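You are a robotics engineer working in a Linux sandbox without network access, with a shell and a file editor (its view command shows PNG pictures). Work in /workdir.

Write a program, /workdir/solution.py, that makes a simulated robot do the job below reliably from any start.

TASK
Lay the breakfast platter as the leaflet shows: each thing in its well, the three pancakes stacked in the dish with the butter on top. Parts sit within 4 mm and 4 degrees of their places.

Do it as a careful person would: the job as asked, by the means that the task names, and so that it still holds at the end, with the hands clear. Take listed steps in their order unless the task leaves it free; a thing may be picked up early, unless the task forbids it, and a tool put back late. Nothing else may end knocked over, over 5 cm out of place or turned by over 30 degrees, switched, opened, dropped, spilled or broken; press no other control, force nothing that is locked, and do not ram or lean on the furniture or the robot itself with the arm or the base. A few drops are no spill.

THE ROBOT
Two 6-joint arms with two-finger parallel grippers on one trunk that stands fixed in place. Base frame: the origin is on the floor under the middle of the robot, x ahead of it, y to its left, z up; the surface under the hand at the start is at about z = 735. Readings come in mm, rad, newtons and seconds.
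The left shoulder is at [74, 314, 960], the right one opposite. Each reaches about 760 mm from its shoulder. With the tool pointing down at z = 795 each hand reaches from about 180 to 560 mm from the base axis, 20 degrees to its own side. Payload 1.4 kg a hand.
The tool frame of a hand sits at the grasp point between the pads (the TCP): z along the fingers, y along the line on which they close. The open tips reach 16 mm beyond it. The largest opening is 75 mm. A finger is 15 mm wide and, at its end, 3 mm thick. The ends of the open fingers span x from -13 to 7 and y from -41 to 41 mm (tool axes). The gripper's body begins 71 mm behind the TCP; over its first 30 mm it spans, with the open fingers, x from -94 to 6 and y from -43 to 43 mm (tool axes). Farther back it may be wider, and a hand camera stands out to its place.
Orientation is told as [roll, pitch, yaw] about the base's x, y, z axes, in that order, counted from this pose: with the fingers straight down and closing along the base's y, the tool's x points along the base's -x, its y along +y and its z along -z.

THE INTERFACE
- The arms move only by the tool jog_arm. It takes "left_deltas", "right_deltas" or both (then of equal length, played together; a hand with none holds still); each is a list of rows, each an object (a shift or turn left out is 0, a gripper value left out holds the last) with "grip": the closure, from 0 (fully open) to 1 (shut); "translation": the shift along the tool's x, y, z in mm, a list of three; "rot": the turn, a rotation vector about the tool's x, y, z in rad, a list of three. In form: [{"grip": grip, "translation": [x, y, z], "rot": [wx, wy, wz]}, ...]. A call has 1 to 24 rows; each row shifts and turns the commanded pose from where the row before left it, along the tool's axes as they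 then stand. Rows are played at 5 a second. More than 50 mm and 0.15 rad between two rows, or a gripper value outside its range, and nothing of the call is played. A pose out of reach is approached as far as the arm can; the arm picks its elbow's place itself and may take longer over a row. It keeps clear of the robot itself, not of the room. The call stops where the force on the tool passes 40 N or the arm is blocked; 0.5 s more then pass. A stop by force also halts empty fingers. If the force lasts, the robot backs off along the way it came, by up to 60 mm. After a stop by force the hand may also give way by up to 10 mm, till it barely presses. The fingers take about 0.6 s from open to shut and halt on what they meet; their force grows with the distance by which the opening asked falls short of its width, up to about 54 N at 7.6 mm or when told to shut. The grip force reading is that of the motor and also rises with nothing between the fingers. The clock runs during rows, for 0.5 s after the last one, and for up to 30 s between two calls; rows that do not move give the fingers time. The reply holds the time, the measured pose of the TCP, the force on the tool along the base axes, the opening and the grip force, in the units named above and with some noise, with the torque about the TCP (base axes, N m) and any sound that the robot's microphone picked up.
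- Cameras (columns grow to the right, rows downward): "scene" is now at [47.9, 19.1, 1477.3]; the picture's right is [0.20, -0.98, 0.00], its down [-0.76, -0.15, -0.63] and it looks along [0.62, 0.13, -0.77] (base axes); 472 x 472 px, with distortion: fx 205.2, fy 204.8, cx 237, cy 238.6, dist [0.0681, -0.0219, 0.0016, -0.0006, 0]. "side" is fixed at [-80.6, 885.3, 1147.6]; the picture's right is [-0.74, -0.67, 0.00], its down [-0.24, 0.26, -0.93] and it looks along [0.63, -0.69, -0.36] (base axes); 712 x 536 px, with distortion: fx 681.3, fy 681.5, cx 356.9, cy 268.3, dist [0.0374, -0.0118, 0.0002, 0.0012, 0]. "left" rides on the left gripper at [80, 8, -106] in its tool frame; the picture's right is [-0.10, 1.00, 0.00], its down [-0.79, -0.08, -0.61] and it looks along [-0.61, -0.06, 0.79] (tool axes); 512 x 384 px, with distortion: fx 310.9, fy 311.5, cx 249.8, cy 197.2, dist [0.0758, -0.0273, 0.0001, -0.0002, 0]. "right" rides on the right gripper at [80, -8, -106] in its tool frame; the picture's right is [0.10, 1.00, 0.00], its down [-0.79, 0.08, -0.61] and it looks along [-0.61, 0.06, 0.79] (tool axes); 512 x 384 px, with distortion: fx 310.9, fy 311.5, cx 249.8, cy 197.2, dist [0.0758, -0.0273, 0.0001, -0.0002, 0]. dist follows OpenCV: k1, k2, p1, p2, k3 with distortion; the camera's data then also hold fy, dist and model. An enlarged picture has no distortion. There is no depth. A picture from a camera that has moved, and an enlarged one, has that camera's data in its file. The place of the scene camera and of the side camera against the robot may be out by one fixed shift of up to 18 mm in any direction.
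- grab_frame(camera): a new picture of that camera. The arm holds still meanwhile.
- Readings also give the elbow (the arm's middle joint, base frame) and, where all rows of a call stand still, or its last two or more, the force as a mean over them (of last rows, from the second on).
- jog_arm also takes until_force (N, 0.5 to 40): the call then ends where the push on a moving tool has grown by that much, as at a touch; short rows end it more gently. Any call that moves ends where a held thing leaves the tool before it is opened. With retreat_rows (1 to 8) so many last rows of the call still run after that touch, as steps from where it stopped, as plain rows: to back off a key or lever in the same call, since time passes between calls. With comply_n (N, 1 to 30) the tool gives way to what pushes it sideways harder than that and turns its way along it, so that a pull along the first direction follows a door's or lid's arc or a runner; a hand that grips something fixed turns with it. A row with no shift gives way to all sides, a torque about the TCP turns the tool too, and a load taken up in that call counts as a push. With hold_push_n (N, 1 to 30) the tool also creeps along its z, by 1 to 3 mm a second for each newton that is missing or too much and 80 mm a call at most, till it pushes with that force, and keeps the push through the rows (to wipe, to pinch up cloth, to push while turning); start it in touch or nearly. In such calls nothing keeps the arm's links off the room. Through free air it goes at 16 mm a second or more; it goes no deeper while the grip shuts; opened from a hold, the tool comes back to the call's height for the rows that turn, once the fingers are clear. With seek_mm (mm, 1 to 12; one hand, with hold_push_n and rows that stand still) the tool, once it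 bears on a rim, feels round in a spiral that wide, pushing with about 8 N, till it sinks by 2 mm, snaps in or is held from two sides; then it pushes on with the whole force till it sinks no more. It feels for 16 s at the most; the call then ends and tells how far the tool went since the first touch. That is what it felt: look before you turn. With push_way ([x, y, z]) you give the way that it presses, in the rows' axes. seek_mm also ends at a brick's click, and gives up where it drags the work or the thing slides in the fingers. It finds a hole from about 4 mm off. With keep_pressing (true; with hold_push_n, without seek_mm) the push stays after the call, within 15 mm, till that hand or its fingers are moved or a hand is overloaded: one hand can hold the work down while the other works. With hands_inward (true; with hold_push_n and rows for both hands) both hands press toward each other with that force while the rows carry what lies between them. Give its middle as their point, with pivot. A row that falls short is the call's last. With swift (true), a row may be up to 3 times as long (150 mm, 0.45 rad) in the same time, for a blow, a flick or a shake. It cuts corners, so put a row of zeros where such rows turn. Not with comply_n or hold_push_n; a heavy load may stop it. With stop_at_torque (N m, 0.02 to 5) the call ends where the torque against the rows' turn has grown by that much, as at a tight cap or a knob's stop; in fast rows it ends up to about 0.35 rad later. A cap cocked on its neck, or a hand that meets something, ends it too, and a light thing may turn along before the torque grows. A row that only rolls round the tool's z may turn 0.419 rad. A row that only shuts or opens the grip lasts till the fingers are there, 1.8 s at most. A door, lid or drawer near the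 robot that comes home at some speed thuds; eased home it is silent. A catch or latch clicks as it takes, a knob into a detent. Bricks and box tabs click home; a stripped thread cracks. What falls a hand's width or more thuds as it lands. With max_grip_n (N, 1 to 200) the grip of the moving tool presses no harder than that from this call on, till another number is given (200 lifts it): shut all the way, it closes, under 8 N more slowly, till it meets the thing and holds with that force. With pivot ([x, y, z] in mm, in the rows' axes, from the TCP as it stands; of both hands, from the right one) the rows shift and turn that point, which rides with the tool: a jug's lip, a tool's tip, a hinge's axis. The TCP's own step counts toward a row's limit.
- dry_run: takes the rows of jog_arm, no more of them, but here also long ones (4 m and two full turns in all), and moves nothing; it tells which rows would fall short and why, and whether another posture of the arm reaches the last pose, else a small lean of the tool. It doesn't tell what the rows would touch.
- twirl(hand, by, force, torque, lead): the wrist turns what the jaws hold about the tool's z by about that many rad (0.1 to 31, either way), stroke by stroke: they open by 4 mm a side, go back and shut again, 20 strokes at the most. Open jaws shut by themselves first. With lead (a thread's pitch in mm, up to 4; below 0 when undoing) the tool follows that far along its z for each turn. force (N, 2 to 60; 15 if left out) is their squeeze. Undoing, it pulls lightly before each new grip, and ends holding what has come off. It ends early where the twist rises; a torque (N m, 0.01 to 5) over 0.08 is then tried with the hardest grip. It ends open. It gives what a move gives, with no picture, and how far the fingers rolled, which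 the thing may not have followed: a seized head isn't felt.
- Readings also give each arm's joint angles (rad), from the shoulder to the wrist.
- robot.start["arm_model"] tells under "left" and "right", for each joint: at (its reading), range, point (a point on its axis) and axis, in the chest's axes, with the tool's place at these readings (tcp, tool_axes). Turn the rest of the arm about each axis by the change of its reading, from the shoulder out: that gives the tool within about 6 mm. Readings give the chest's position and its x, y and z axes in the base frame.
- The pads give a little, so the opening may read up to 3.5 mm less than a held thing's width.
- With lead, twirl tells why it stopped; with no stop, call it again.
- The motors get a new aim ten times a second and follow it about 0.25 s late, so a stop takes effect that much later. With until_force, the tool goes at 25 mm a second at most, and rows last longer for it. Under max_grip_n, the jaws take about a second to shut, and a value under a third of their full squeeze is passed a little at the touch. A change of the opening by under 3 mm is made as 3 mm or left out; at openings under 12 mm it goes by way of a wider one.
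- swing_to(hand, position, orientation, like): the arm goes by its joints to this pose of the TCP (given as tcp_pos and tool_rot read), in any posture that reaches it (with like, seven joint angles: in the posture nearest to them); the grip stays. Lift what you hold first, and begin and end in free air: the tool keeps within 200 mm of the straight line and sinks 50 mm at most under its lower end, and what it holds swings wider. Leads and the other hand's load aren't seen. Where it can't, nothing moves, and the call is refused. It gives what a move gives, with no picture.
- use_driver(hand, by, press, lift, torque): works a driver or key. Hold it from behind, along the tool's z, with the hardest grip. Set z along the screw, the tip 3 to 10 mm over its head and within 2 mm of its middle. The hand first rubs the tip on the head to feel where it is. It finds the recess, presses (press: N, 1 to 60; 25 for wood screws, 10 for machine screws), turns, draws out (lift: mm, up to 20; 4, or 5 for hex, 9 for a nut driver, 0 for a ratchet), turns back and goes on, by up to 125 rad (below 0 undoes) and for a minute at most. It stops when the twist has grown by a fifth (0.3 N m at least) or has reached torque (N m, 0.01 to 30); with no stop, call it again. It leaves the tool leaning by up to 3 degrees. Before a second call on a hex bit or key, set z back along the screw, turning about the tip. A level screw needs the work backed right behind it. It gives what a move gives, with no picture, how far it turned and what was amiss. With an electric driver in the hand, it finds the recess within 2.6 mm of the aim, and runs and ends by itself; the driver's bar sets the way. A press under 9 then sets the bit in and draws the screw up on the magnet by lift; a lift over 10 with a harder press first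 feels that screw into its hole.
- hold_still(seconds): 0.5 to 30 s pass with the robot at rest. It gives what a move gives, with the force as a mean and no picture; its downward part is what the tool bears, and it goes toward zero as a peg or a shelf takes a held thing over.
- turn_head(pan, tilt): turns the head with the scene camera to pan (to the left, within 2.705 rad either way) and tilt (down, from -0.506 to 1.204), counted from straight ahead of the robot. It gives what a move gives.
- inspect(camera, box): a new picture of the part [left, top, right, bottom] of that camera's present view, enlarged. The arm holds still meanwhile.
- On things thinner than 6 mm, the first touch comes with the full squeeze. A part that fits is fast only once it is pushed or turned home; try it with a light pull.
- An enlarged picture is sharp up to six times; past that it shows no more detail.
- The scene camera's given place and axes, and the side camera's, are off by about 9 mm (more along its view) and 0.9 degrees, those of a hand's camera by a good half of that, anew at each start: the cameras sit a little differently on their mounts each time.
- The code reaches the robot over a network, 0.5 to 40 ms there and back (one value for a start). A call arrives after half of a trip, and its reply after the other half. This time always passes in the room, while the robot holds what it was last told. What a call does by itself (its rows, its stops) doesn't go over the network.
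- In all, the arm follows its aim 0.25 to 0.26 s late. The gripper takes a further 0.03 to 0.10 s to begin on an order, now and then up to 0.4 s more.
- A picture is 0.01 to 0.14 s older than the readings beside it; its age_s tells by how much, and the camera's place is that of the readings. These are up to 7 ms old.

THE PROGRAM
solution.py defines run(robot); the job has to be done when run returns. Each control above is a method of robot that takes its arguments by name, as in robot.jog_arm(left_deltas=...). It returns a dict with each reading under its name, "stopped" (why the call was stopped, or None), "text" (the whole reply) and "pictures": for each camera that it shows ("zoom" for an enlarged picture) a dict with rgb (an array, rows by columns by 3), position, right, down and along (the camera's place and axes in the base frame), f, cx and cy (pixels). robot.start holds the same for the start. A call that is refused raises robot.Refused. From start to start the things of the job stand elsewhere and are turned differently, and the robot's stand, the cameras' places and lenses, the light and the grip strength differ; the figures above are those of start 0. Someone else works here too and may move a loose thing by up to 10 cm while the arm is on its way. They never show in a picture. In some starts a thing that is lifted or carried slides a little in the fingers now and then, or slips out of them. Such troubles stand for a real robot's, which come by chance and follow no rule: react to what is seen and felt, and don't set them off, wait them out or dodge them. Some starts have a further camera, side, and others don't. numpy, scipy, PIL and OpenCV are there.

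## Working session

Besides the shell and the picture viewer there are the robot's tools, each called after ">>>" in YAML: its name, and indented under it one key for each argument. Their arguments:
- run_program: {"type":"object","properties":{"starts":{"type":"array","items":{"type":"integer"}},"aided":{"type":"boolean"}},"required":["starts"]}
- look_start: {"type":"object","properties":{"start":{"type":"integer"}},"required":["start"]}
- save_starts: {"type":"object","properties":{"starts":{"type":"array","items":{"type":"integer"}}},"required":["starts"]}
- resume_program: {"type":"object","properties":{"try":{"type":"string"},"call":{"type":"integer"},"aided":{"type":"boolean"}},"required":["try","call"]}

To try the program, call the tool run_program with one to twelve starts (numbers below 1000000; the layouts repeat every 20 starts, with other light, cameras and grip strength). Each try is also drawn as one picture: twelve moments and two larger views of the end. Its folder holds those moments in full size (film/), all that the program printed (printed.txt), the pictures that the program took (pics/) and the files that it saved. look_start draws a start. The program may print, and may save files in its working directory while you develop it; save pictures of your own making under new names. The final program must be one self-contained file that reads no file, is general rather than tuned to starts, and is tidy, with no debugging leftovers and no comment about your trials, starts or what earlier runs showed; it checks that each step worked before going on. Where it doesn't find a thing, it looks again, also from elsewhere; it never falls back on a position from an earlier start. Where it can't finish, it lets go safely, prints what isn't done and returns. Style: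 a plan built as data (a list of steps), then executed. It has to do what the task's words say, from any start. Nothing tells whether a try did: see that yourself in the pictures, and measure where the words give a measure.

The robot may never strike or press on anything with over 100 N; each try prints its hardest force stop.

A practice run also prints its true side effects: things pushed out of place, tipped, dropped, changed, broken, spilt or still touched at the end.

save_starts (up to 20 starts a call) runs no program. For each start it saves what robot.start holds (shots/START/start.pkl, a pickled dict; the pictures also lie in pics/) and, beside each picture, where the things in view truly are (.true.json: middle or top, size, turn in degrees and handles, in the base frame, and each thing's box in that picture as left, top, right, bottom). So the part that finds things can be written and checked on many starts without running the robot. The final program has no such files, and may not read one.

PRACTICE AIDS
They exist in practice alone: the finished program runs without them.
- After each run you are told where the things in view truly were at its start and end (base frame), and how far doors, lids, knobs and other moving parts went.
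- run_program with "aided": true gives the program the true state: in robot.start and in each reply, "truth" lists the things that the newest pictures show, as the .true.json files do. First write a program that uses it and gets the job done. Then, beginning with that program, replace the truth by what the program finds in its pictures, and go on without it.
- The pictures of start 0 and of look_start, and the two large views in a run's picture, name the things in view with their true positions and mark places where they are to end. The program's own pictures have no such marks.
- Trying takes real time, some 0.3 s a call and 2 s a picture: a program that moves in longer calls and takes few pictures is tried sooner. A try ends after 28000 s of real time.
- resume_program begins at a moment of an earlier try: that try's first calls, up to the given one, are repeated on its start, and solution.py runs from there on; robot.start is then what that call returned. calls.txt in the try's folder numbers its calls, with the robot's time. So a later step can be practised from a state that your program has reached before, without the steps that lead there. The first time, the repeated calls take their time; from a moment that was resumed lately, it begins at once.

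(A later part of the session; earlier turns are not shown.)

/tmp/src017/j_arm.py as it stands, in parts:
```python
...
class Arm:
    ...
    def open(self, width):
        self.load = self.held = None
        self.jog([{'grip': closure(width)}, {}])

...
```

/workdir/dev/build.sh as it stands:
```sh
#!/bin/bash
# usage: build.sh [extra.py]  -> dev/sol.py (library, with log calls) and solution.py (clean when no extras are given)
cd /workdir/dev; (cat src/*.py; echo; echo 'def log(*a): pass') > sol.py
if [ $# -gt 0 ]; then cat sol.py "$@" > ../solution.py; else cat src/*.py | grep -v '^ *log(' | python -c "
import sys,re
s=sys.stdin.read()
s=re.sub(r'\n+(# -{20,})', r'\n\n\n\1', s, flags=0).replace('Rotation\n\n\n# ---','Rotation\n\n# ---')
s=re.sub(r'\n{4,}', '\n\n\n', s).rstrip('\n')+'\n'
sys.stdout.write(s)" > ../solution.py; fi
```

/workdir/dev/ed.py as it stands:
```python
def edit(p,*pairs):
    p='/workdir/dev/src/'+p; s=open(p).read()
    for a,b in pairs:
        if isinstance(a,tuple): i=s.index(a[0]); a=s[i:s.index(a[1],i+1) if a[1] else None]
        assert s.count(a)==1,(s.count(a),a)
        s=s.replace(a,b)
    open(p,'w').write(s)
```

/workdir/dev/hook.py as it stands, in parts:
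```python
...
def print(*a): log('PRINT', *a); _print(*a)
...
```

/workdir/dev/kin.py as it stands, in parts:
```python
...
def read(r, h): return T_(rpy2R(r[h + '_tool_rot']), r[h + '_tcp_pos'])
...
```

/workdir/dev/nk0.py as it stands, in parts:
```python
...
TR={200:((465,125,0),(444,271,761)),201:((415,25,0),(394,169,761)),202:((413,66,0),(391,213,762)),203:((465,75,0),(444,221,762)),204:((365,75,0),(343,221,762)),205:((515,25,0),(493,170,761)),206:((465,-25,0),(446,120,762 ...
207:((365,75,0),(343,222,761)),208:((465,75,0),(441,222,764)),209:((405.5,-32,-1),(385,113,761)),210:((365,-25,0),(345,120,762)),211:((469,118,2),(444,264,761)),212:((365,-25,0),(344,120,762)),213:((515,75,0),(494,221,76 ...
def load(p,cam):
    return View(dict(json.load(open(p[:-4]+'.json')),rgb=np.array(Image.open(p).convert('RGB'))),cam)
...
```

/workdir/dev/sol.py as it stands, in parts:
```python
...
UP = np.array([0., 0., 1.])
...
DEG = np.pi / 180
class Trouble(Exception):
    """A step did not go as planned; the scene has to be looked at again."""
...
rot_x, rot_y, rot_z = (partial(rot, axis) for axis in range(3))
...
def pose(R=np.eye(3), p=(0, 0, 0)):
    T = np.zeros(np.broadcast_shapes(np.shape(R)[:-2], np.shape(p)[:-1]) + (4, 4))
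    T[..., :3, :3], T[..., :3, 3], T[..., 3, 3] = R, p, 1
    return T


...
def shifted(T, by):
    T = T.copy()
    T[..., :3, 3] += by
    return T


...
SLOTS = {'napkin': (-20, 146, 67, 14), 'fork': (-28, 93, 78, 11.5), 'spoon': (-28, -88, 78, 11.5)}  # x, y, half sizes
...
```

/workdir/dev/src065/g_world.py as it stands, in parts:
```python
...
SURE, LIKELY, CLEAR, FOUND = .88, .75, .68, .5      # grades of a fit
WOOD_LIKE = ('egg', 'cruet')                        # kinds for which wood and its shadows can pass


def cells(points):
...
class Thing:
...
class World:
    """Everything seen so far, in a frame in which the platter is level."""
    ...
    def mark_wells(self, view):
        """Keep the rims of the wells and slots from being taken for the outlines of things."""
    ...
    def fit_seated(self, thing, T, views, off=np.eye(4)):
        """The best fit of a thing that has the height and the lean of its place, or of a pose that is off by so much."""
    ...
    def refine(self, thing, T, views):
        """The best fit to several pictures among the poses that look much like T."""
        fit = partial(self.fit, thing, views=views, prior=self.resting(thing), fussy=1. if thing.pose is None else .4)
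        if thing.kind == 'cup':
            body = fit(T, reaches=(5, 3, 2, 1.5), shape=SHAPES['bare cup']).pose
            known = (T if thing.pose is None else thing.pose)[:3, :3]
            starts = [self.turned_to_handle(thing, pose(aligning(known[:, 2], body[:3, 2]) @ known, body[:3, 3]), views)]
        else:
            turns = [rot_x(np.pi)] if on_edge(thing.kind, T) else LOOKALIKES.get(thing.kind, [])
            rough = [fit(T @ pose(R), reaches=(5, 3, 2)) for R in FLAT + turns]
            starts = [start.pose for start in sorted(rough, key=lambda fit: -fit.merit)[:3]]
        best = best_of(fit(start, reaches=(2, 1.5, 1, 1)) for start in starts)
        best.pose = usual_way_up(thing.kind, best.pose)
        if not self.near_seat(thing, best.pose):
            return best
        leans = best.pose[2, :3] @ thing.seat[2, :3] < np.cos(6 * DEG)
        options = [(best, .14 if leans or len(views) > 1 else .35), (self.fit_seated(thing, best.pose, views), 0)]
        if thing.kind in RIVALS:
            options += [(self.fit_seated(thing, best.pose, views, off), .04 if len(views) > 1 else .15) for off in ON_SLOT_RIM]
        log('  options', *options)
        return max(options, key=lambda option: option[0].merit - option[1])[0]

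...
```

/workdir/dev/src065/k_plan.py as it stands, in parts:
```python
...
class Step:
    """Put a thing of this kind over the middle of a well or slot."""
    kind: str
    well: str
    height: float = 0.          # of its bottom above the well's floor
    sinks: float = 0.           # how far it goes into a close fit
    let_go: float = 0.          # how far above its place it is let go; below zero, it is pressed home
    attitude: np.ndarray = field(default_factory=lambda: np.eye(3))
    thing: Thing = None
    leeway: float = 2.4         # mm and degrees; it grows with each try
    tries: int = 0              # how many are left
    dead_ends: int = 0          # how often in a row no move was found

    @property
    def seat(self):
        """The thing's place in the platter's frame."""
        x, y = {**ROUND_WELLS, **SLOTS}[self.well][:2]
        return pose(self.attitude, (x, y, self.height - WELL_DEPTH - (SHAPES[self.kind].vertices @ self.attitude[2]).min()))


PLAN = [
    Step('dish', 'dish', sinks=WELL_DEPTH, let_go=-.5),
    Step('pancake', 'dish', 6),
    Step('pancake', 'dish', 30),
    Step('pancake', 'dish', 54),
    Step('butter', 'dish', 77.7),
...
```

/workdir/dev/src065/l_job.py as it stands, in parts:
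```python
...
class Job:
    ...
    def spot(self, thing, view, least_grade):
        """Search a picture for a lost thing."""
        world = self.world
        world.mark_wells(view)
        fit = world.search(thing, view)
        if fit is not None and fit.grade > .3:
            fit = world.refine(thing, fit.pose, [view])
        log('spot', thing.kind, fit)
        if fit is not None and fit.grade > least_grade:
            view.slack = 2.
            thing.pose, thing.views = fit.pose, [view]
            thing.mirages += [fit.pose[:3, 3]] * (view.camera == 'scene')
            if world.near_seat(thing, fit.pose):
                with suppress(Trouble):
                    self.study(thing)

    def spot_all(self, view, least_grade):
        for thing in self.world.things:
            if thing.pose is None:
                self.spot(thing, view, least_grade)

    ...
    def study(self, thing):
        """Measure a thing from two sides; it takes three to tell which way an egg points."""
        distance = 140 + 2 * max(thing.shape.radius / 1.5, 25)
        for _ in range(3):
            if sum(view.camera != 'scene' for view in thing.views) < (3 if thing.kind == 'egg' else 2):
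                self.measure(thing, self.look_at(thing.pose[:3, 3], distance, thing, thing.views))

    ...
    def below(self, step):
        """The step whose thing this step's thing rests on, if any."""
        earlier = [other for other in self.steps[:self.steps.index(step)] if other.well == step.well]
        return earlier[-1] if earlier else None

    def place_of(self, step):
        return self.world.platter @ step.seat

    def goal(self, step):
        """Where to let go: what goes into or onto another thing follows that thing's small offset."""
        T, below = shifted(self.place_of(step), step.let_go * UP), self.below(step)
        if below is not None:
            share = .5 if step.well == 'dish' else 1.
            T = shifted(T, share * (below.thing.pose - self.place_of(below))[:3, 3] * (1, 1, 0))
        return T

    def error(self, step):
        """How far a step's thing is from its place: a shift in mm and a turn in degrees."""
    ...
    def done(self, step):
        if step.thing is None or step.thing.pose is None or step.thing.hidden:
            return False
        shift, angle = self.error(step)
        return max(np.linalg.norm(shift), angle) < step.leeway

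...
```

```bash
cd /workdir/dev; python - <<'E'
from ed import edit
edit('g_world.py',
("""        leans = best.pose[2, :3] @ thing.seat[2, :3] < np.cos(6 * DEG)
        options = [(best, .14 if leans or len(views) > 1 else .35), (self.fit_seated(thing, best.pose, views), 0)]
""",
"""        lean = np.arccos(np.clip(best.pose[2, :3] @ thing.seat[2, :3], -1, 1))
        doubt = .14 if lean > 6 * DEG or len(views) > 1 else .35
        if thing.kind in BROAD and lean > 1.4 * DEG and len(views) > 1:
            doubt = .03
        options = [(best, doubt), (self.fit_seated(thing, best.pose, views), 0)]
"""),
("""WOOD_LIKE = ('egg', 'cruet')                        # kinds for which wood and its shadows can pass
""",
"""WOOD_LIKE = ('egg', 'cruet')                        # kinds for which wood and its shadows can pass
BROAD = ('dish', 'napkin')                          # kinds that lean only a little with one end on a rim
"""))
edit('k_plan.py',
("""    tries: int = 0  ""","""    aim_off: np.ndarray = field(default_factory=lambda: np.zeros(3))    # makes up for earlier misses
    tries: int = 0  """))
edit('l_job.py',
("shifted(self.place_of(step), step.let_go * UP), self.below(step)","shifted(self.place_of(step), step.let_go * UP + step.aim_off), self.below(step)"),
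("""            self.study(thing)

    def let_go(""","""            self.study(thing)
            shift = self.error(step)[0]
            if step.well in SLOTS and not self.done(step) and np.linalg.norm(shift) < 9:
                step.aim_off = np.clip(step.aim_off - shift * (.5, .5, 0), -3, 3)

    def let_go("""))
E
cat > slots.py <<'E'


# ---- dev: only the slots, with a staged bias
_next = Job.next_step
def _slots(self):
    for s in self.steps:
        if s.well not in SLOTS: s.tries = 0
    step = _next(self)
    if step is None: raise Trouble('practice over')
    return step
Job.next_step = _slots
_goal = Job.goal
def _biased(self, step):
    s = 1 if int(self.world.platter[1, 3] + 1000) // 50 % 2 else -1
    return shifted(_goal(self, step), s * np.array({'napkin': (-3.5, 0, 0), 'fork': (-4, 0, 0), 'spoon': (0, 3., 0)}.get(step.kind, (0, 0, 0))))
Job.goal = _biased
E
bash build.sh hook.py slots.py
cat > nk3.py <<'E'
from nk0 import *
np.set_printoptions(precision=1,suppress=True,linewidth=200)
for k in '01':
 for n,L in pickle.load(open(f'nk{k}.pkl','rb')).items():
    (x,y,a),nap=TR[n]; P=pose(rot_z(a*DEG),(x,y,750.)); w=World(P); th=Thing('napkin',seat=PLAN[11].seat); w.things=[th]; place=P@th.seat
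    vs=[]
    for p,h,T,wood,bl in L:
        v=load(p,h); v.pose,v.blockers,v.slack=T,bl,.5; w.wood[h]=wood; w.mark_wells(v); vs.append(v)
    th.pose=place
    print(n,['%.1f'%np.linalg.norm((w.refine(th,place,views).pose-place)[:3,3]) for views in [vs[i:i+2] for i in range(len(vs)-1)]+([vs[6:9]] if n==208 else [])])
E
python nk3.py
```

```text
200 ['1.8', '2.4', '0.7', '0.7', '1.0']
202 ['2.0', '1.9', '1.7']
204 ['1.9', '1.5']
206 ['2.6', '2.3', '2.1']
208 ['4.4', '1.4', '3.0', '4.5', '3.6', '2.6', '4.8', '4.8', '3.6', '4.7', '4.6']
210 ['0.6', '0.3', '0.6']
212 ['4.5', '0.6']
201 ['1.7', '1.7', '1.9']
203 ['1.0', '1.0']
205 ['2.1', '2.4', '2.1']
207 ['1.6', '1.3', '2.3', '2.0']
209 ['1.5', '2.2', '2.4']
211 ['1.0', '1.3', '1.2', '0.9']
213 ['1.4']
```

>>> run_program:
  starts: [188,185,192,183]
  aided: true

```text
start 188: the program ran to its end; ended at 993 s after 506 calls; force stops 0; side effects: none; picture: runs/067_start188/film.png
truly, at the start (base frame, mm): breakfast platter middle [465.0, 75.0, 742.0], turned -90.0 degrees; blue pancake dish middle [587.0, 493.0, 756.0], turned 103.0 degrees; mini pancake middle [417.0, 500.0, 755.0], turned 46.0 degrees; mini pancake middle [400.0, 385.0, 755.0], turned -20.0 degrees; mini pancake middle [305.0, 407.0, 755.0], turned 155.0 degrees; butter cube middle [271.0, 310.0, 747.0], turned 1.0 degrees; white egg cup middle [437.0, 307.0, 762.0], turned -130.0 degrees; boiled egg middle [327.0, 244.0, 762.0], turned -114.0 degrees; blue coffee cup middle [573.0, -162.0, 772.0], turned -85.0 degrees; corked syrup cruet middle [569.0, -308.0, 788.0], turned -5.0 degrees; white jam pot middle [503.0, -383.0, 760.0], turned -145.0 degrees; jam pot lid middle [391.0, -376.0, 754.0], turned -164.0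 degrees; rolled red napkin middle [371.0, -158.0, 759.0], turned -92.0 degrees; dessert fork middle [369.0, -218.0, 751.0], turned -90.0 degrees; egg spoon middle [367.0, -274.0, 751.0], turned -94.0 degrees; green prep board middle [445.0, 403.0, 746.0], turned -90.0 degrees
truly, at the end (base frame, mm): breakfast platter middle [465.0, 75.0, 742.0], turned -90.0 degrees; blue pancake dish middle [587.0, 493.0, 756.0], turned 103.0 degrees; mini pancake middle [417.0, 500.0, 755.0], turned 46.0 degrees; mini pancake middle [400.0, 385.0, 755.0], turned -20.0 degrees; mini pancake middle [305.0, 407.0, 755.0], turned 155.0 degrees; butter cube middle [271.0, 310.0, 747.0], turned 1.0 degrees; white egg cup middle [437.0, 307.0, 762.0], turned -130.0 degrees; boiled egg middle [327.0, 244.0, 762.0], turned -114.0 degrees; blue coffee cup middle [573.0, -162.0, 772.0], turned -85.0 degrees; corked syrup cruet middle [569.0, -308.0, 788.0], turned -5.0 degrees; white jam pot middle [503.0, -383.0, 760.0], turned -145.0 degrees; jam pot lid middle [391.0, -376.0, 754.0], turned -164.0 degrees; rolled red napkin middle [443.0, 223.0, 762.0], turned -90.0 degrees; dessert fork middle [435.0, 168.0, 753.0], turned -90.0 degrees; egg spoon middle [436.0, -13.0, 753.0], turned -90.0 degrees; green prep board middle [445.0, 403.0, 746.0], turned -90.0 degrees
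Giving up: practice over
Not in its place: dish, pancake, pancake, pancake, butter, egg cup, cruet, pot, egg, lid, cup

start 185: the program ran to its end; ended at 849 s after 439 calls; force stops 0; side effects: none; picture: runs/067_start185/film.png
truly, at the start (base frame, mm): breakfast platter middle [515.0, 25.0, 742.0], turned -90.0 degrees; blue pancake dish middle [644.0, 439.0, 756.0], turned -55.0 degrees; mini pancake middle [345.0, 310.0, 755.0], turned -172.0 degrees; mini pancake middle [567.0, 245.0, 755.0], turned -91.0 degrees; mini pancake middle [381.0, 440.0, 755.0], turned -166.0 degrees; butter cube middle [321.0, 398.0, 747.0], turned 91.0 degrees; white egg cup middle [484.0, 250.0, 762.0], turned 180.0 degrees; boiled egg middle [375.0, 215.0, 762.0], turned -36.0 degrees; blue coffee cup middle [615.0, -246.0, 772.0], turned -157.0 degrees; corked syrup cruet middle [718.0, -431.0, 756.0], turned 91.0 degrees; white jam pot middle [551.0, -341.0, 763.0], turned -140.0 degrees; jam pot lid middle [447.0, -412.0, 756.0], turned -11.0 degrees; rolled red napkin middle [425.0, -213.0, 759.0], turned -89.0 degrees; dessert fork middle [456.0, -270.0, 751.0], turned 78.0 degrees; egg spoon middle [340.0, -364.0, 751.0], turned 173.0 degrees; green prep board middle [495.0, 353.0, 746.0], turned -90.0 degrees
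truly, at the end (base frame, mm): breakfast platter middle [515.0, 25.0, 742.0], turned -90.0 degrees; blue pancake dish middle [644.0, 439.0, 756.0], turned -55.0 degrees; mini pancake middle [345.0, 310.0, 755.0], turned -172.0 degrees; mini pancake middle [567.0, 245.0, 755.0], turned -91.0 degrees; mini pancake middle [381.0, 440.0, 755.0], turned -166.0 degrees; butter cube middle [321.0, 398.0, 747.0], turned 91.0 degrees; white egg cup middle [484.0, 250.0, 762.0], turned 180.0 degrees; boiled egg middle [375.0, 215.0, 762.0], turned -36.0 degrees; blue coffee cup middle [615.0, -246.0, 772.0], turned -157.0 degrees; corked syrup cruet middle [718.0, -431.0, 756.0], turned 91.0 degrees; white jam pot middle [551.0, -341.0, 763.0], turned -140.0 degrees; jam pot lid middle [447.0, -412.0, 756.0], turned -11.0 degrees; rolled red napkin middle [494.0, 171.0, 762.0], turned -90.0 degrees; dessert fork middle [490.0, 118.0, 753.0], turned -91.0 degrees; egg spoon middle [489.0, -64.0, 753.0], turned -91.0 degrees; green prep board middle [495.0, 353.0, 746.0], turned -90.0 degrees
Giving up: practice over
Not in its place: dish, pancake, pancake, pancake, butter, egg cup, cruet, pot, egg, lid, cup

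start 192: the program ran to its end; ended at 625 s after 297 calls; force stops 0; side effects: none; picture: runs/067_start192/film.png
truly, at the start (base frame, mm): breakfast platter middle [365.0, -25.0, 742.0], turned -90.0 degrees; blue pancake dish middle [497.0, 368.0, 756.0], turned 121.0 degrees; mini pancake middle [314.0, 334.0, 755.0], turned -22.0 degrees; mini pancake middle [252.0, 203.0, 755.0], turned 92.0 degrees; mini pancake middle [216.0, 313.0, 755.0], turned -178.0 degrees; butter cube middle [232.0, 435.0, 747.0], turned 166.0 degrees; white egg cup middle [418.0, 232.0, 762.0], turned 173.0 degrees; boiled egg middle [494.0, 186.0, 770.0], turned 21.0 degrees; blue coffee cup middle [456.0, -288.0, 772.0], turned -120.0 degrees; corked syrup cruet middle [428.0, -468.0, 788.0], turned 140.0 degrees; white jam pot middle [241.0, -479.0, 762.0], turned 32.0 degrees; jam pot lid middle [319.0, -466.0, 756.0], turned 149.0 degrees; rolled red napkin middle [329.0, -270.0, 759.0], turned -92.0 degrees; dessert fork middle [281.0, -324.0, 751.0], turned -88.0 degrees; egg spoon middle [281.0, -380.0, 751.0], turned -92.0 degrees; green prep board middle [343.0, -352.0, 739.0], turned -90.0 degrees
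truly, at the end (base frame, mm): breakfast platter middle [365.0, -25.0, 742.0], turned -90.0 degrees; blue pancake dish middle [497.0, 368.0, 756.0], turned 121.0 degrees; mini pancake middle [314.0, 334.0, 755.0], turned -22.0 degrees; mini pancake middle [252.0, 203.0, 755.0], turned 92.0 degrees; mini pancake middle [216.0, 313.0, 755.0], turned -178.0 degrees; butter cube middle [232.0, 435.0, 747.0], turned 166.0 degrees; white egg cup middle [418.0, 232.0, 762.0], turned 173.0 degrees; boiled egg middle [494.0, 186.0, 770.0], turned 21.0 degrees; blue coffee cup middle [456.0, -288.0, 772.0], turned -120.0 degrees; corked syrup cruet middle [428.0, -468.0, 788.0], turned 140.0 degrees; white jam pot middle [241.0, -479.0, 762.0], turned 32.0 degrees; jam pot lid middle [319.0, -466.0, 756.0], turned 149.0 degrees; rolled red napkin middle [345.0, 121.0, 762.0], turned 90.0 degrees; dessert fork middle [335.0, 68.0, 753.0], turned -91.0 degrees; egg spoon middle [335.0, -114.0, 753.0], turned -91.0 degrees; green prep board middle [343.0, -352.0, 739.0], turned -90.0 degrees
napkin: the napkin is not where it was
Giving up: practice over
Not in its place: dish, pancake, pancake, pancake, butter, egg cup, cruet, pot, egg, lid, cup

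start 183: the program ran to its end; ended at 604 s after 283 calls; force stops 0; side effects: none; picture: runs/067_start183/film.png
truly, at the start (base frame, mm): breakfast platter middle [465.0, 75.0, 742.0], turned -90.0 degrees; blue pancake dish middle [562.0, 459.0, 756.0], turned 156.0 degrees; mini pancake middle [409.0, 492.0, 755.0], turned 91.0 degrees; mini pancake middle [380.0, 339.0, 755.0], turned 163.0 degrees; mini pancake middle [301.0, 503.0, 755.0], turned 152.0 degrees; butter cube middle [270.0, 347.0, 747.0], turned -100.0 degrees; white egg cup middle [501.0, 301.0, 762.0], turned -13.0 degrees; boiled egg middle [296.0, 266.0, 755.0], turned -94.0 degrees; blue coffee cup middle [557.0, -186.0, 772.0], turned -117.0 degrees; corked syrup cruet middle [499.0, -284.0, 788.0], turned -177.0 degrees; white jam pot middle [591.0, -350.0, 763.0], turned -43.0 degrees; jam pot lid middle [363.0, -361.0, 756.0], turned 126.0 degrees; rolled red napkin middle [381.0, -170.0, 759.0], turned -87.0 degrees; dessert fork middle [384.0, -230.0, 751.0], turned -85.0 degrees; egg spoon middle [386.0, -286.0, 751.0], turned -89.0 degrees; green prep board middle [445.0, 403.0, 746.0], turned -90.0 degrees
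truly, at the end (base frame, mm): breakfast platter middle [465.0, 75.0, 742.0], turned -90.0 degrees; blue pancake dish middle [562.0, 459.0, 756.0], turned 156.0 degrees; mini pancake middle [409.0, 492.0, 755.0], turned 91.0 degrees; mini pancake middle [380.0, 339.0, 755.0], turned 163.0 degrees; mini pancake middle [301.0, 503.0, 755.0], turned 152.0 degrees; butter cube middle [270.0, 347.0, 747.0], turned -100.0 degrees; white egg cup middle [501.0, 301.0, 762.0], turned -13.0 degrees; boiled egg middle [296.0, 266.0, 755.0], turned -94.0 degrees; blue coffee cup middle [557.0, -186.0, 772.0], turned -117.0 degrees; corked syrup cruet middle [499.0, -284.0, 788.0], turned -177.0 degrees; white jam pot middle [591.0, -350.0, 763.0], turned -43.0 degrees; jam pot lid middle [343.0, -339.0, 756.0], turned 124.0 degrees; rolled red napkin middle [443.0, 220.0, 762.0], turned -90.0 degrees; dessert fork middle [437.0, 169.0, 753.0], turned -90.0 degrees; egg spoon middle [436.0, -14.0, 753.0], turned -90.0 degrees; green prep board middle [445.0, 403.0, 746.0], turned -90.0 degrees
Giving up: practice over
Not in its place: dish, pancake, pancake, pancake, butter, egg cup, cruet, pot, egg, lid, cup
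```

```bash
cd /workdir/dev; for f in ../runs/067*/log.txt; do awk -v n=$(basename $(dirname $f)) '/pick /{on=($5=="True"); k=$3; s=""} on&&/ down /{sub(/.*down/,""); s=s" D"$0} on&&/error /{sub(/.*error [a-z]+/,""); print n, k, s, " E"$0; on=0}' $f; done | sed -E 's/ +/ /g; s/\] [45]\.[0-9]+ /] /g' | cut -c1-220; grep -n -B8 -A6 "PRINT napkin" ../runs/067_start192/log.txt | grep -v "settle\|bow" | cut -c1-200; python - <<'E'
import pickle
st,c=pickle.load(open('/workdir/runs/067_start183/calls.pkl','rb'))
last=None
for i,(n,k,r) in enumerate(c):
    for t in r.get('truth') or []:
        if t['name']=='jam pot lid':
            if t['centre']!=last: print(i+1,t['centre'],r.get('time')); last=t['centre']
            j=i+1
E
```

```text
067_start183 napkin D [-2.8 0.5 -0.8] E [-1.6 -1.8 0.4] 0.02
067_start183 spoon D [-1.3 -0.7 -1.9] 2.50 E [1.2 0.6 2. ] 15.00
067_start183 spoon D [-1.2 -0.8 -6.8] D [-1.5 -1.3 -6.2] D [-0.2 -0.5 -5.2] D [-2.3 -1.7 -7. ] D [-0.8 -2.5 -5.8] D [-1.2 -1.2 -5.5] D [-1. -1.3 -5.3] D [ 1.2 2.3 -0.3] E [-2.1 0.1 -0.1] 0.63
067_start183 fork D [ 0.6 -0. -2.5] D [ 0.1 0.3 -1.6] E [-5. 0.7 0.6] 4.45
067_start183 fork D [ 1.5 -0.8 0. ] E [-0.1 -0.5 -0.4] 0.88
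067_start185 napkin D [-0. 0.2 -5.3] D [ 0.3 -0.4 -4.1] D [-0.6 0.8 -3.4] D [-0.6 0.6 -3.3] D [-0.5 -1.3 -3.8] D [-1.1 0.2 -3.8] D [-0.1 -0.7 -3.5] D [-2.8 1.9 -5.6] D [-0.9 0.7 -4.9] D [-0.9 0.3 -4.3] D [-0.4 0.2 -4.3] 
067_start185 napkin D [ 2. -0.4 -1.6] E [-1.1 0.3 0.3] 0.40
067_start185 spoon D [-0.3 -0.9 -4.3] D [-1.1 -1.2 -4.5] D [ 0.4 -0.8 -4. ] D [-0.2 -0.2 -4.4] D [-0.1 -0.2 -4.2] D [-0.5 0.1 -4. ] D [ 0.5 0.3 -4. ] D [-0.2 0.1 -3.6] D [-0.7 -0.5 -4.3] D [-0.9 -0.7 -3.9] D [ 0.3 0.4 -3
067_start185 spoon D [-0.7 -1.3 -1.5] E [ 1.5 -0.9 0. ] 0.95
067_start185 fork D [ 0.6 0.1 -0.3] E [ 2.4 -0.6 -0.2] 0.55
067_start188 napkin D [-2.4 -1.6 -2.7] E [-1.8 1.8 0.4] 0.42
067_start188 spoon D [-1.1 -0.5 -4. ] D [-0.5 -0.7 -3.7] D [-2.1 -0.8 -8.4] D [-1.4 -1.4 -6.5] D [-1.5 -0.9 -6.7] D [-1.5 -2.3 -6.9] D [-2.1 0. -6.3] D [-0.8 -1.4 -6.1] D [-0.2 -1.1 -7. ] D [-0.9 -1. -6.2] D [-0.3 -0.2 -
067_start188 spoon D [-1.5 -0.6 -5.4] D [-2. -3. -5.2] D [-0.7 0.3 -4.9] D [ 0.8 -0.2 -4. ] D [ 0.1 0.9 -4.1] D [-2.1 -0.4 -7.6] D [-2.6 -2.2 -7.2] D [ 0.2 -0.4 -7.8] D [-1.4 -1.6 -6.9] D [-0.9 -0.3 -6.7] D [-0.7 -2.5 -7
067_start188 spoon D [-1.5 -1.1 -7.4] D [-1.1 -0.9 -7.2] D [-1.9 -1.8 -6.5] D [-0.5 -1.3 -6.6] D [-1.3 -1.6 -5.6] D [ 1.7 0.8 -0.4] E [-1.1 0.5 0.2] 0.66
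067_start188 fork D [-1.8 -4. -4.3] D [ 0.7 0. -3.7] D [-4.3 -1.1 -4.2] D [-1.4 -1.2 -3.7] D [-1.3 0.9 -2.8] D [ 0.1 1.5 -2.3] E [-5.3 -0.5 0.9] 4.65
067_start188 fork D [ 0.5 -0.4 0.1] E [-2.3 0.7 -0.4] 0.57
067_start192 napkin D [-1.1 -0.3 -5.3] D [-0.4 -1.4 -4.9] D [-1. -0.7 -5. ] D [-1.3 0.9 -1. ] E [-0.3 0.1 0.2] 0.19
067_start192 spoon D [-0.2 -0.4 -2.1] 2.50 E [-0.4 7.4 4. ] 11.09
067_start192 spoon D [1. 0.4 0.7] E [-2.2 -0.3 0. ] 1.50
067_start192 fork D [ 0.8 0.2 -3.3] D [-0.1 0.3 -3.1] D [ 0.9 0.4 -1.3] 2.50 E [-5.1 0.4 -0.5] 0.77
067_start192 fork D [ 0.6 -0.6 -0.6] E [-2.6 0.2 -0. ] 3.81
067_start192 fork D [ 1.3 -2.2 0.8] E [-4.5 0.3 0. ] 1.01
067_start192 fork D [ 1.5 -1.6 -0.6] E [-2.8 -0.8 0. ] 3.07
30-[54] cal right [-1.5 -0.1  0.1]
31-[56] cal right [-1.1 -0.1 -0.6]
32-[58] cal right [-0.1 -0.2  0.5]
33-[61] cal right [-0.5 -0.   0.2]
34-[63] cal right [-0.7 -0.   0.3]
35-[63] cost 0.52
36-[65] measure napkin p[ 327.1 -288.5  759.3] z[ 1.   -0.05 -0.  ] g0.35 m0.35 s0.87
37-[65] missing napkin p[ 327.1 -288.5  759.4] z[ 1.   -0.05  0.  ] g0.36 m0.36 s0.87
38:[65] PRINT napkin: the napkin is not where it was
39-[74] anchor [ 0. -0. -0.] [-0.  0. -0.]
40-[74] spot napkin p[ 254.2 -285.3  759. ] z[ 1.   -0.05 -0.  ] g0.66 m0.67 s1.00
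41-[74] confirm cruet p[ 422.7 -482.9  788. ] z[-0.01  0.    1.  ] g0.86 m0.86 s1.00 [ 0.  0. -0.] 0.87
42-[74] confirm cup p[ 458.8 -294.3  772.5] z[-0.  0.  1.] g0.98 m0.98 s1.00 [-0. -0.  0.] 0.07
43-[74] confirm egg p[501.4 169.9 769.6] z[0.   0.02 1.  ] g0.95 m0.95 s1.00 [-0.1 -0.  -0. ] 0.04
44-[74] confirm pot p[ 235.2 -489.8  762.2] z[-0.   -0.41  0.91] g0.90 m0.90 s1.00 [ 0.1 -0.1  0. ] 0.17
1 [363.0, -361.0, 756.0] 1.2
111 [343.0, -339.0, 756.0] 284.4
```

```bash
cd /workdir/dev; python - <<'E'
import pickle
st,c=pickle.load(open('/workdir/runs/067_start183/calls.pkl','rb'))
for i,(n,k,r) in enumerate(c[:112]):
    t=[t['centre'] for t in r.get('truth') or [] if t['name']=='jam pot lid']
    if i>58 and (t or 'right_deltas' in k): print(i+1,n,r.get('right_tcp_pos'),t)
E
```

```text
60 grab_frame None [[363.0, -361.0, 756.0]]
61 jog_arm [359.0, 125.9, 881.8] [[363.0, -361.0, 756.0]]
62 grab_frame None [[363.0, -361.0, 756.0]]
63 jog_arm [380.8, 25.2, 878.9] [[363.0, -361.0, 756.0]]
64 jog_arm [454.6, -59.8, 880.5] [[363.0, -361.0, 756.0]]
65 jog_arm [474.4, -70.6, 882.1] [[363.0, -361.0, 756.0]]
66 grab_frame None [[363.0, -361.0, 756.0]]
67 jog_arm [358.4, -7.4, 877.8] [[363.0, -361.0, 756.0]]
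68 grab_frame None [[363.0, -361.0, 756.0]]
69 jog_arm [480.0, 89.1, 867.2] [[363.0, -361.0, 756.0]]
70 grab_frame None [[363.0, -361.0, 756.0]]
71 jog_arm [231.1, -553.2, 989.6] [[363.0, -361.0, 756.0]]
72 jog_arm [229.4, -551.8, 989.2] [[363.0, -361.0, 756.0]]
73 jog_arm [229.3, -552.0, 989.1] [[363.0, -361.0, 756.0]]
74 jog_arm [229.4, -551.9, 989.1] [[363.0, -361.0, 756.0]]
75 grab_frame None [[363.0, -361.0, 756.0]]
76 jog_arm [229.4, -551.9, 989.1] [[363.0, -361.0, 756.0]]
77 jog_arm [229.4, -551.9, 989.1] [[363.0, -361.0, 756.0]]
78 jog_arm [229.4, -552.0, 989.1] [[363.0, -361.0, 756.0]]
79 grab_frame None [[363.0, -361.0, 756.0]]
80 jog_arm [229.4, -552.0, 989.0] [[363.0, -361.0, 756.0]]
81 jog_arm [229.4, -552.0, 989.0] [[363.0, -361.0, 756.0]]
82 jog_arm [229.4, -552.0, 989.0] [[363.0, -361.0, 756.0]]
83 jog_arm [229.4, -552.0, 989.0] [[363.0, -361.0, 756.0]]
84 jog_arm [229.4, -552.0, 989.0] [[363.0, -361.0, 756.0]]
85 jog_arm [229.4, -552.0, 989.0] [[363.0, -361.0, 756.0]]
86 jog_arm [229.4, -552.0, 989.0] [[363.0, -361.0, 756.0]]
87 jog_arm [229.4, -552.0, 988.9] [[363.0, -361.0, 756.0]]
88 jog_arm [229.4, -552.0, 988.9] [[363.0, -361.0, 756.0]]
89 jog_arm [229.4, -552.0, 988.9] [[363.0, -361.0, 756.0]]
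90 jog_arm [229.4, -552.0, 988.9] [[363.0, -361.0, 756.0]]
91 jog_arm [229.4, -552.0, 988.9] [[363.0, -361.0, 756.0]]
92 jog_arm [229.4, -552.0, 988.9] [[363.0, -361.0, 756.0]]
93 jog_arm [229.4, -552.1, 988.9] [[363.0, -361.0, 756.0]]
94 jog_arm [229.4, -552.1, 988.8] [[363.0, -361.0, 756.0]]
95 jog_arm [229.4, -552.1, 988.8] [[363.0, -361.0, 756.0]]
96 grab_frame None [[363.0, -361.0, 756.0]]
97 jog_arm [229.4, -552.1, 988.8] [[363.0, -361.0, 756.0]]
98 grab_frame None [[363.0, -361.0, 756.0]]
99 jog_arm [229.4, -552.1, 988.8] [[363.0, -361.0, 756.0]]
100 jog_arm [229.4, -552.1, 988.7] [[363.0, -361.0, 756.0]]
101 jog_arm [229.4, -552.1, 988.7] [[363.0, -361.0, 756.0]]
102 jog_arm [229.4, -552.1, 988.7] [[363.0, -361.0, 756.0]]
103 jog_arm [229.4, -552.1, 988.7] [[363.0, -361.0, 756.0]]
104 jog_arm [229.4, -552.1, 988.7] [[363.0, -361.0, 756.0]]
105 jog_arm [229.4, -552.1, 988.7] [[363.0, -361.0, 756.0]]
106 grab_frame None [[363.0, -361.0, 756.0]]
107 jog_arm [229.6, -552.2, 988.6] [[363.0, -361.0, 756.0]]
108 jog_arm [229.6, -552.2, 988.6] [[363.0, -361.0, 756.0]]
109 grab_frame None [[363.0, -361.0, 756.0]]
110 jog_arm [229.6, -552.2, 988.6] [[363.0, -361.0, 756.0]]
111 jog_arm [360.8, -281.8, 818.3] [[343.0, -339.0, 756.0]]
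112 grab_frame None [[343.0, -339.0, 756.0]]
```

```bash
cd /workdir/dev; bash build.sh; awk 'length>130' ../solution.py; grep -n -i "practice\|pickle\|open(\|truth\|trial\|start [0-9]\|debug\|TODO" ../solution.py; python - <<'E'
import ast,re,collections
src=open('/workdir/solution.py').read(); t=ast.parse(src)
words=collections.Counter(re.findall(r'[A-Za-z_]\w*',src))
names=[]
for n in ast.walk(t):
    if isinstance(n,(ast.FunctionDef,ast.ClassDef)): names.append(n.name)
    elif isinstance(n,ast.alias): names.append(n.asname or n.name)
for n in t.body:
    if isinstance(n,ast.Assign): names+= [x.id for tg in n.targets for x in ast.walk(tg) if isinstance(x,ast.Name)]
print('unused globals',[n for n in names if words[n]<2])
for f in ast.walk(t):
    if isinstance(f,ast.FunctionDef):
        st={x.id for x in ast.walk(f) if isinstance(x,ast.Name) and isinstance(x.ctx,ast.Store)}; ld={x.id for x in ast.walk(f) if isinstance(x,ast.Name) and isinstance(x.ctx,ast.Load)}
        if st-ld-{'_'}: print(f.name,st-ld-{'_'})
E
sed -n 1,24p ../solution.py; grep -n "class Step" -A16 ../solution.py; grep -n "def pinch" -A16 ../solution.py
```

```text
355:        front, todo = volume < 0, np.flatnonzero(seen)
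356:        u, v, w = d[todo] @ ab[front].T, d[todo] @ bc[front].T, d[todo] @ ca[front].T
357:        seen[todo] = ~((u <= 0) & (v <= 0) & (w <= 0) & ((u + v + w) * reach[todo] < volume[front])).any(1)
unused globals []
"""Lay the breakfast platter as its leaflet shows.

The platter serves as a calibration target for the head camera and for both arms. Each thing is
found by its colour, measured by fitting its outline, carried (by way of a resting place where one
grasp cannot do it), set down, and measured again. Lengths are in mm, angles in rad.
"""
import copy
from contextlib import suppress
from dataclasses import dataclass, field, replace
from functools import cached_property, partial
from itertools import product

import cv2
import numpy as np
from scipy.spatial.transform import Rotation

# ---------------------------------------------------------------- geometry

UP = np.array([0., 0., 1.])
DOWN = np.diag([-1., 1., -1.])      # tool axes with the fingers pointing down
DEG = np.pi / 180


class Trouble(Exception):
1882:class Step:
1883-    """Put a thing of this kind over the middle of a well or slot."""
1884-    kind: str
1885-    well: str
1886-    height: float = 0.          # of its bottom above the well's floor
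1887-    sinks: float = 0.           # how far it goes into a close fit
1888-    let_go: float = 0.          # how far above its place it is let go; below zero, it is pressed home
1889-    attitude: np.ndarray = field(default_factory=lambda: np.eye(3))
1890-    thing: Thing = None
1891-    leeway: float = 2.4         # mm and degrees; it grows with each try
1892-    aim_off: np.ndarray = field(default_factory=lambda: np.zeros(3))    # makes up for earlier misses
1893-    tries: int = 0              # how many are left
1894-    dead_ends: int = 0          # how often in a row no move was found
1895-
1896-    @property
1897-    def seat(self):
1898-        """The thing's place in the platter's frame."""
1852:    def pinch(self, aim, force):
1853-        """Close on a thing that one step too many would crush: to an aim just within it, and anew if the fingers hardly bear."""
1854-        for attempt in range(10):
1855-            for _ in range(2):          # fingers that halt past the aim are told to stay: on their way back they would let go
1856-                with suppress(Trouble):     # so light a touch may be told as a load that was lost; the fingers' force decides
1857-                    self.jog([{'grip': closure(min(aim, self.opening + .8))}, {}, {}], max_grip_n=force)
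1858-            self.load_width = self.opening
1859-            if self.squeeze > 1.5:
1860-                return
1861-            aim -= .7 * (attempt > 1)
1862-            self.prime(aim, aim + 3 * GRIP_STEP)
1863-        raise Trouble('the fingers find nothing to hold')
1864-
1865-    def open_to(self, width):
1866-        self.load = self.held = None
1867-        self.jog([{'grip': closure(width)}, {}])
1868-
```

```bash
cd /workdir/dev; python - <<'E'
from ed import edit
edit('k_plan.py',("# makes up for earlier misses","# against the side on which it missed its slot"),
("it grows with each try","it grows each time the thing is set down"))
edit('j_arm.py',("            for _ in range(2):          # fingers","            for _ in range(2):              # fingers"))
E
sed -i 's/\btodo\b/asked/g' src/d_vision.py; bash build.sh; awk 'length>130' ../solution.py; grep -n "asked" ../solution.py; python -c "
import sys; sys.path.insert(0,'/workdir'); import solution"; rm -rf ../__pycache__; cp ../solution.py clean068.py; cp -r src src068; python nk3.py | head -3
```

```text
355:        front, asked = volume < 0, np.flatnonzero(seen)
356:        u, v, w = d[asked] @ ab[front].T, d[asked] @ bc[front].T, d[asked] @ ca[front].T
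357:        seen[asked] = ~((u <= 0) & (v <= 0) & (w <= 0) & ((u + v + w) * reach[asked] < volume[front])).any(1)
200 ['1.8', '2.4', '0.7', '0.7', '1.0']
202 ['2.0', '1.9', '1.7']
204 ['1.9', '1.5']
```

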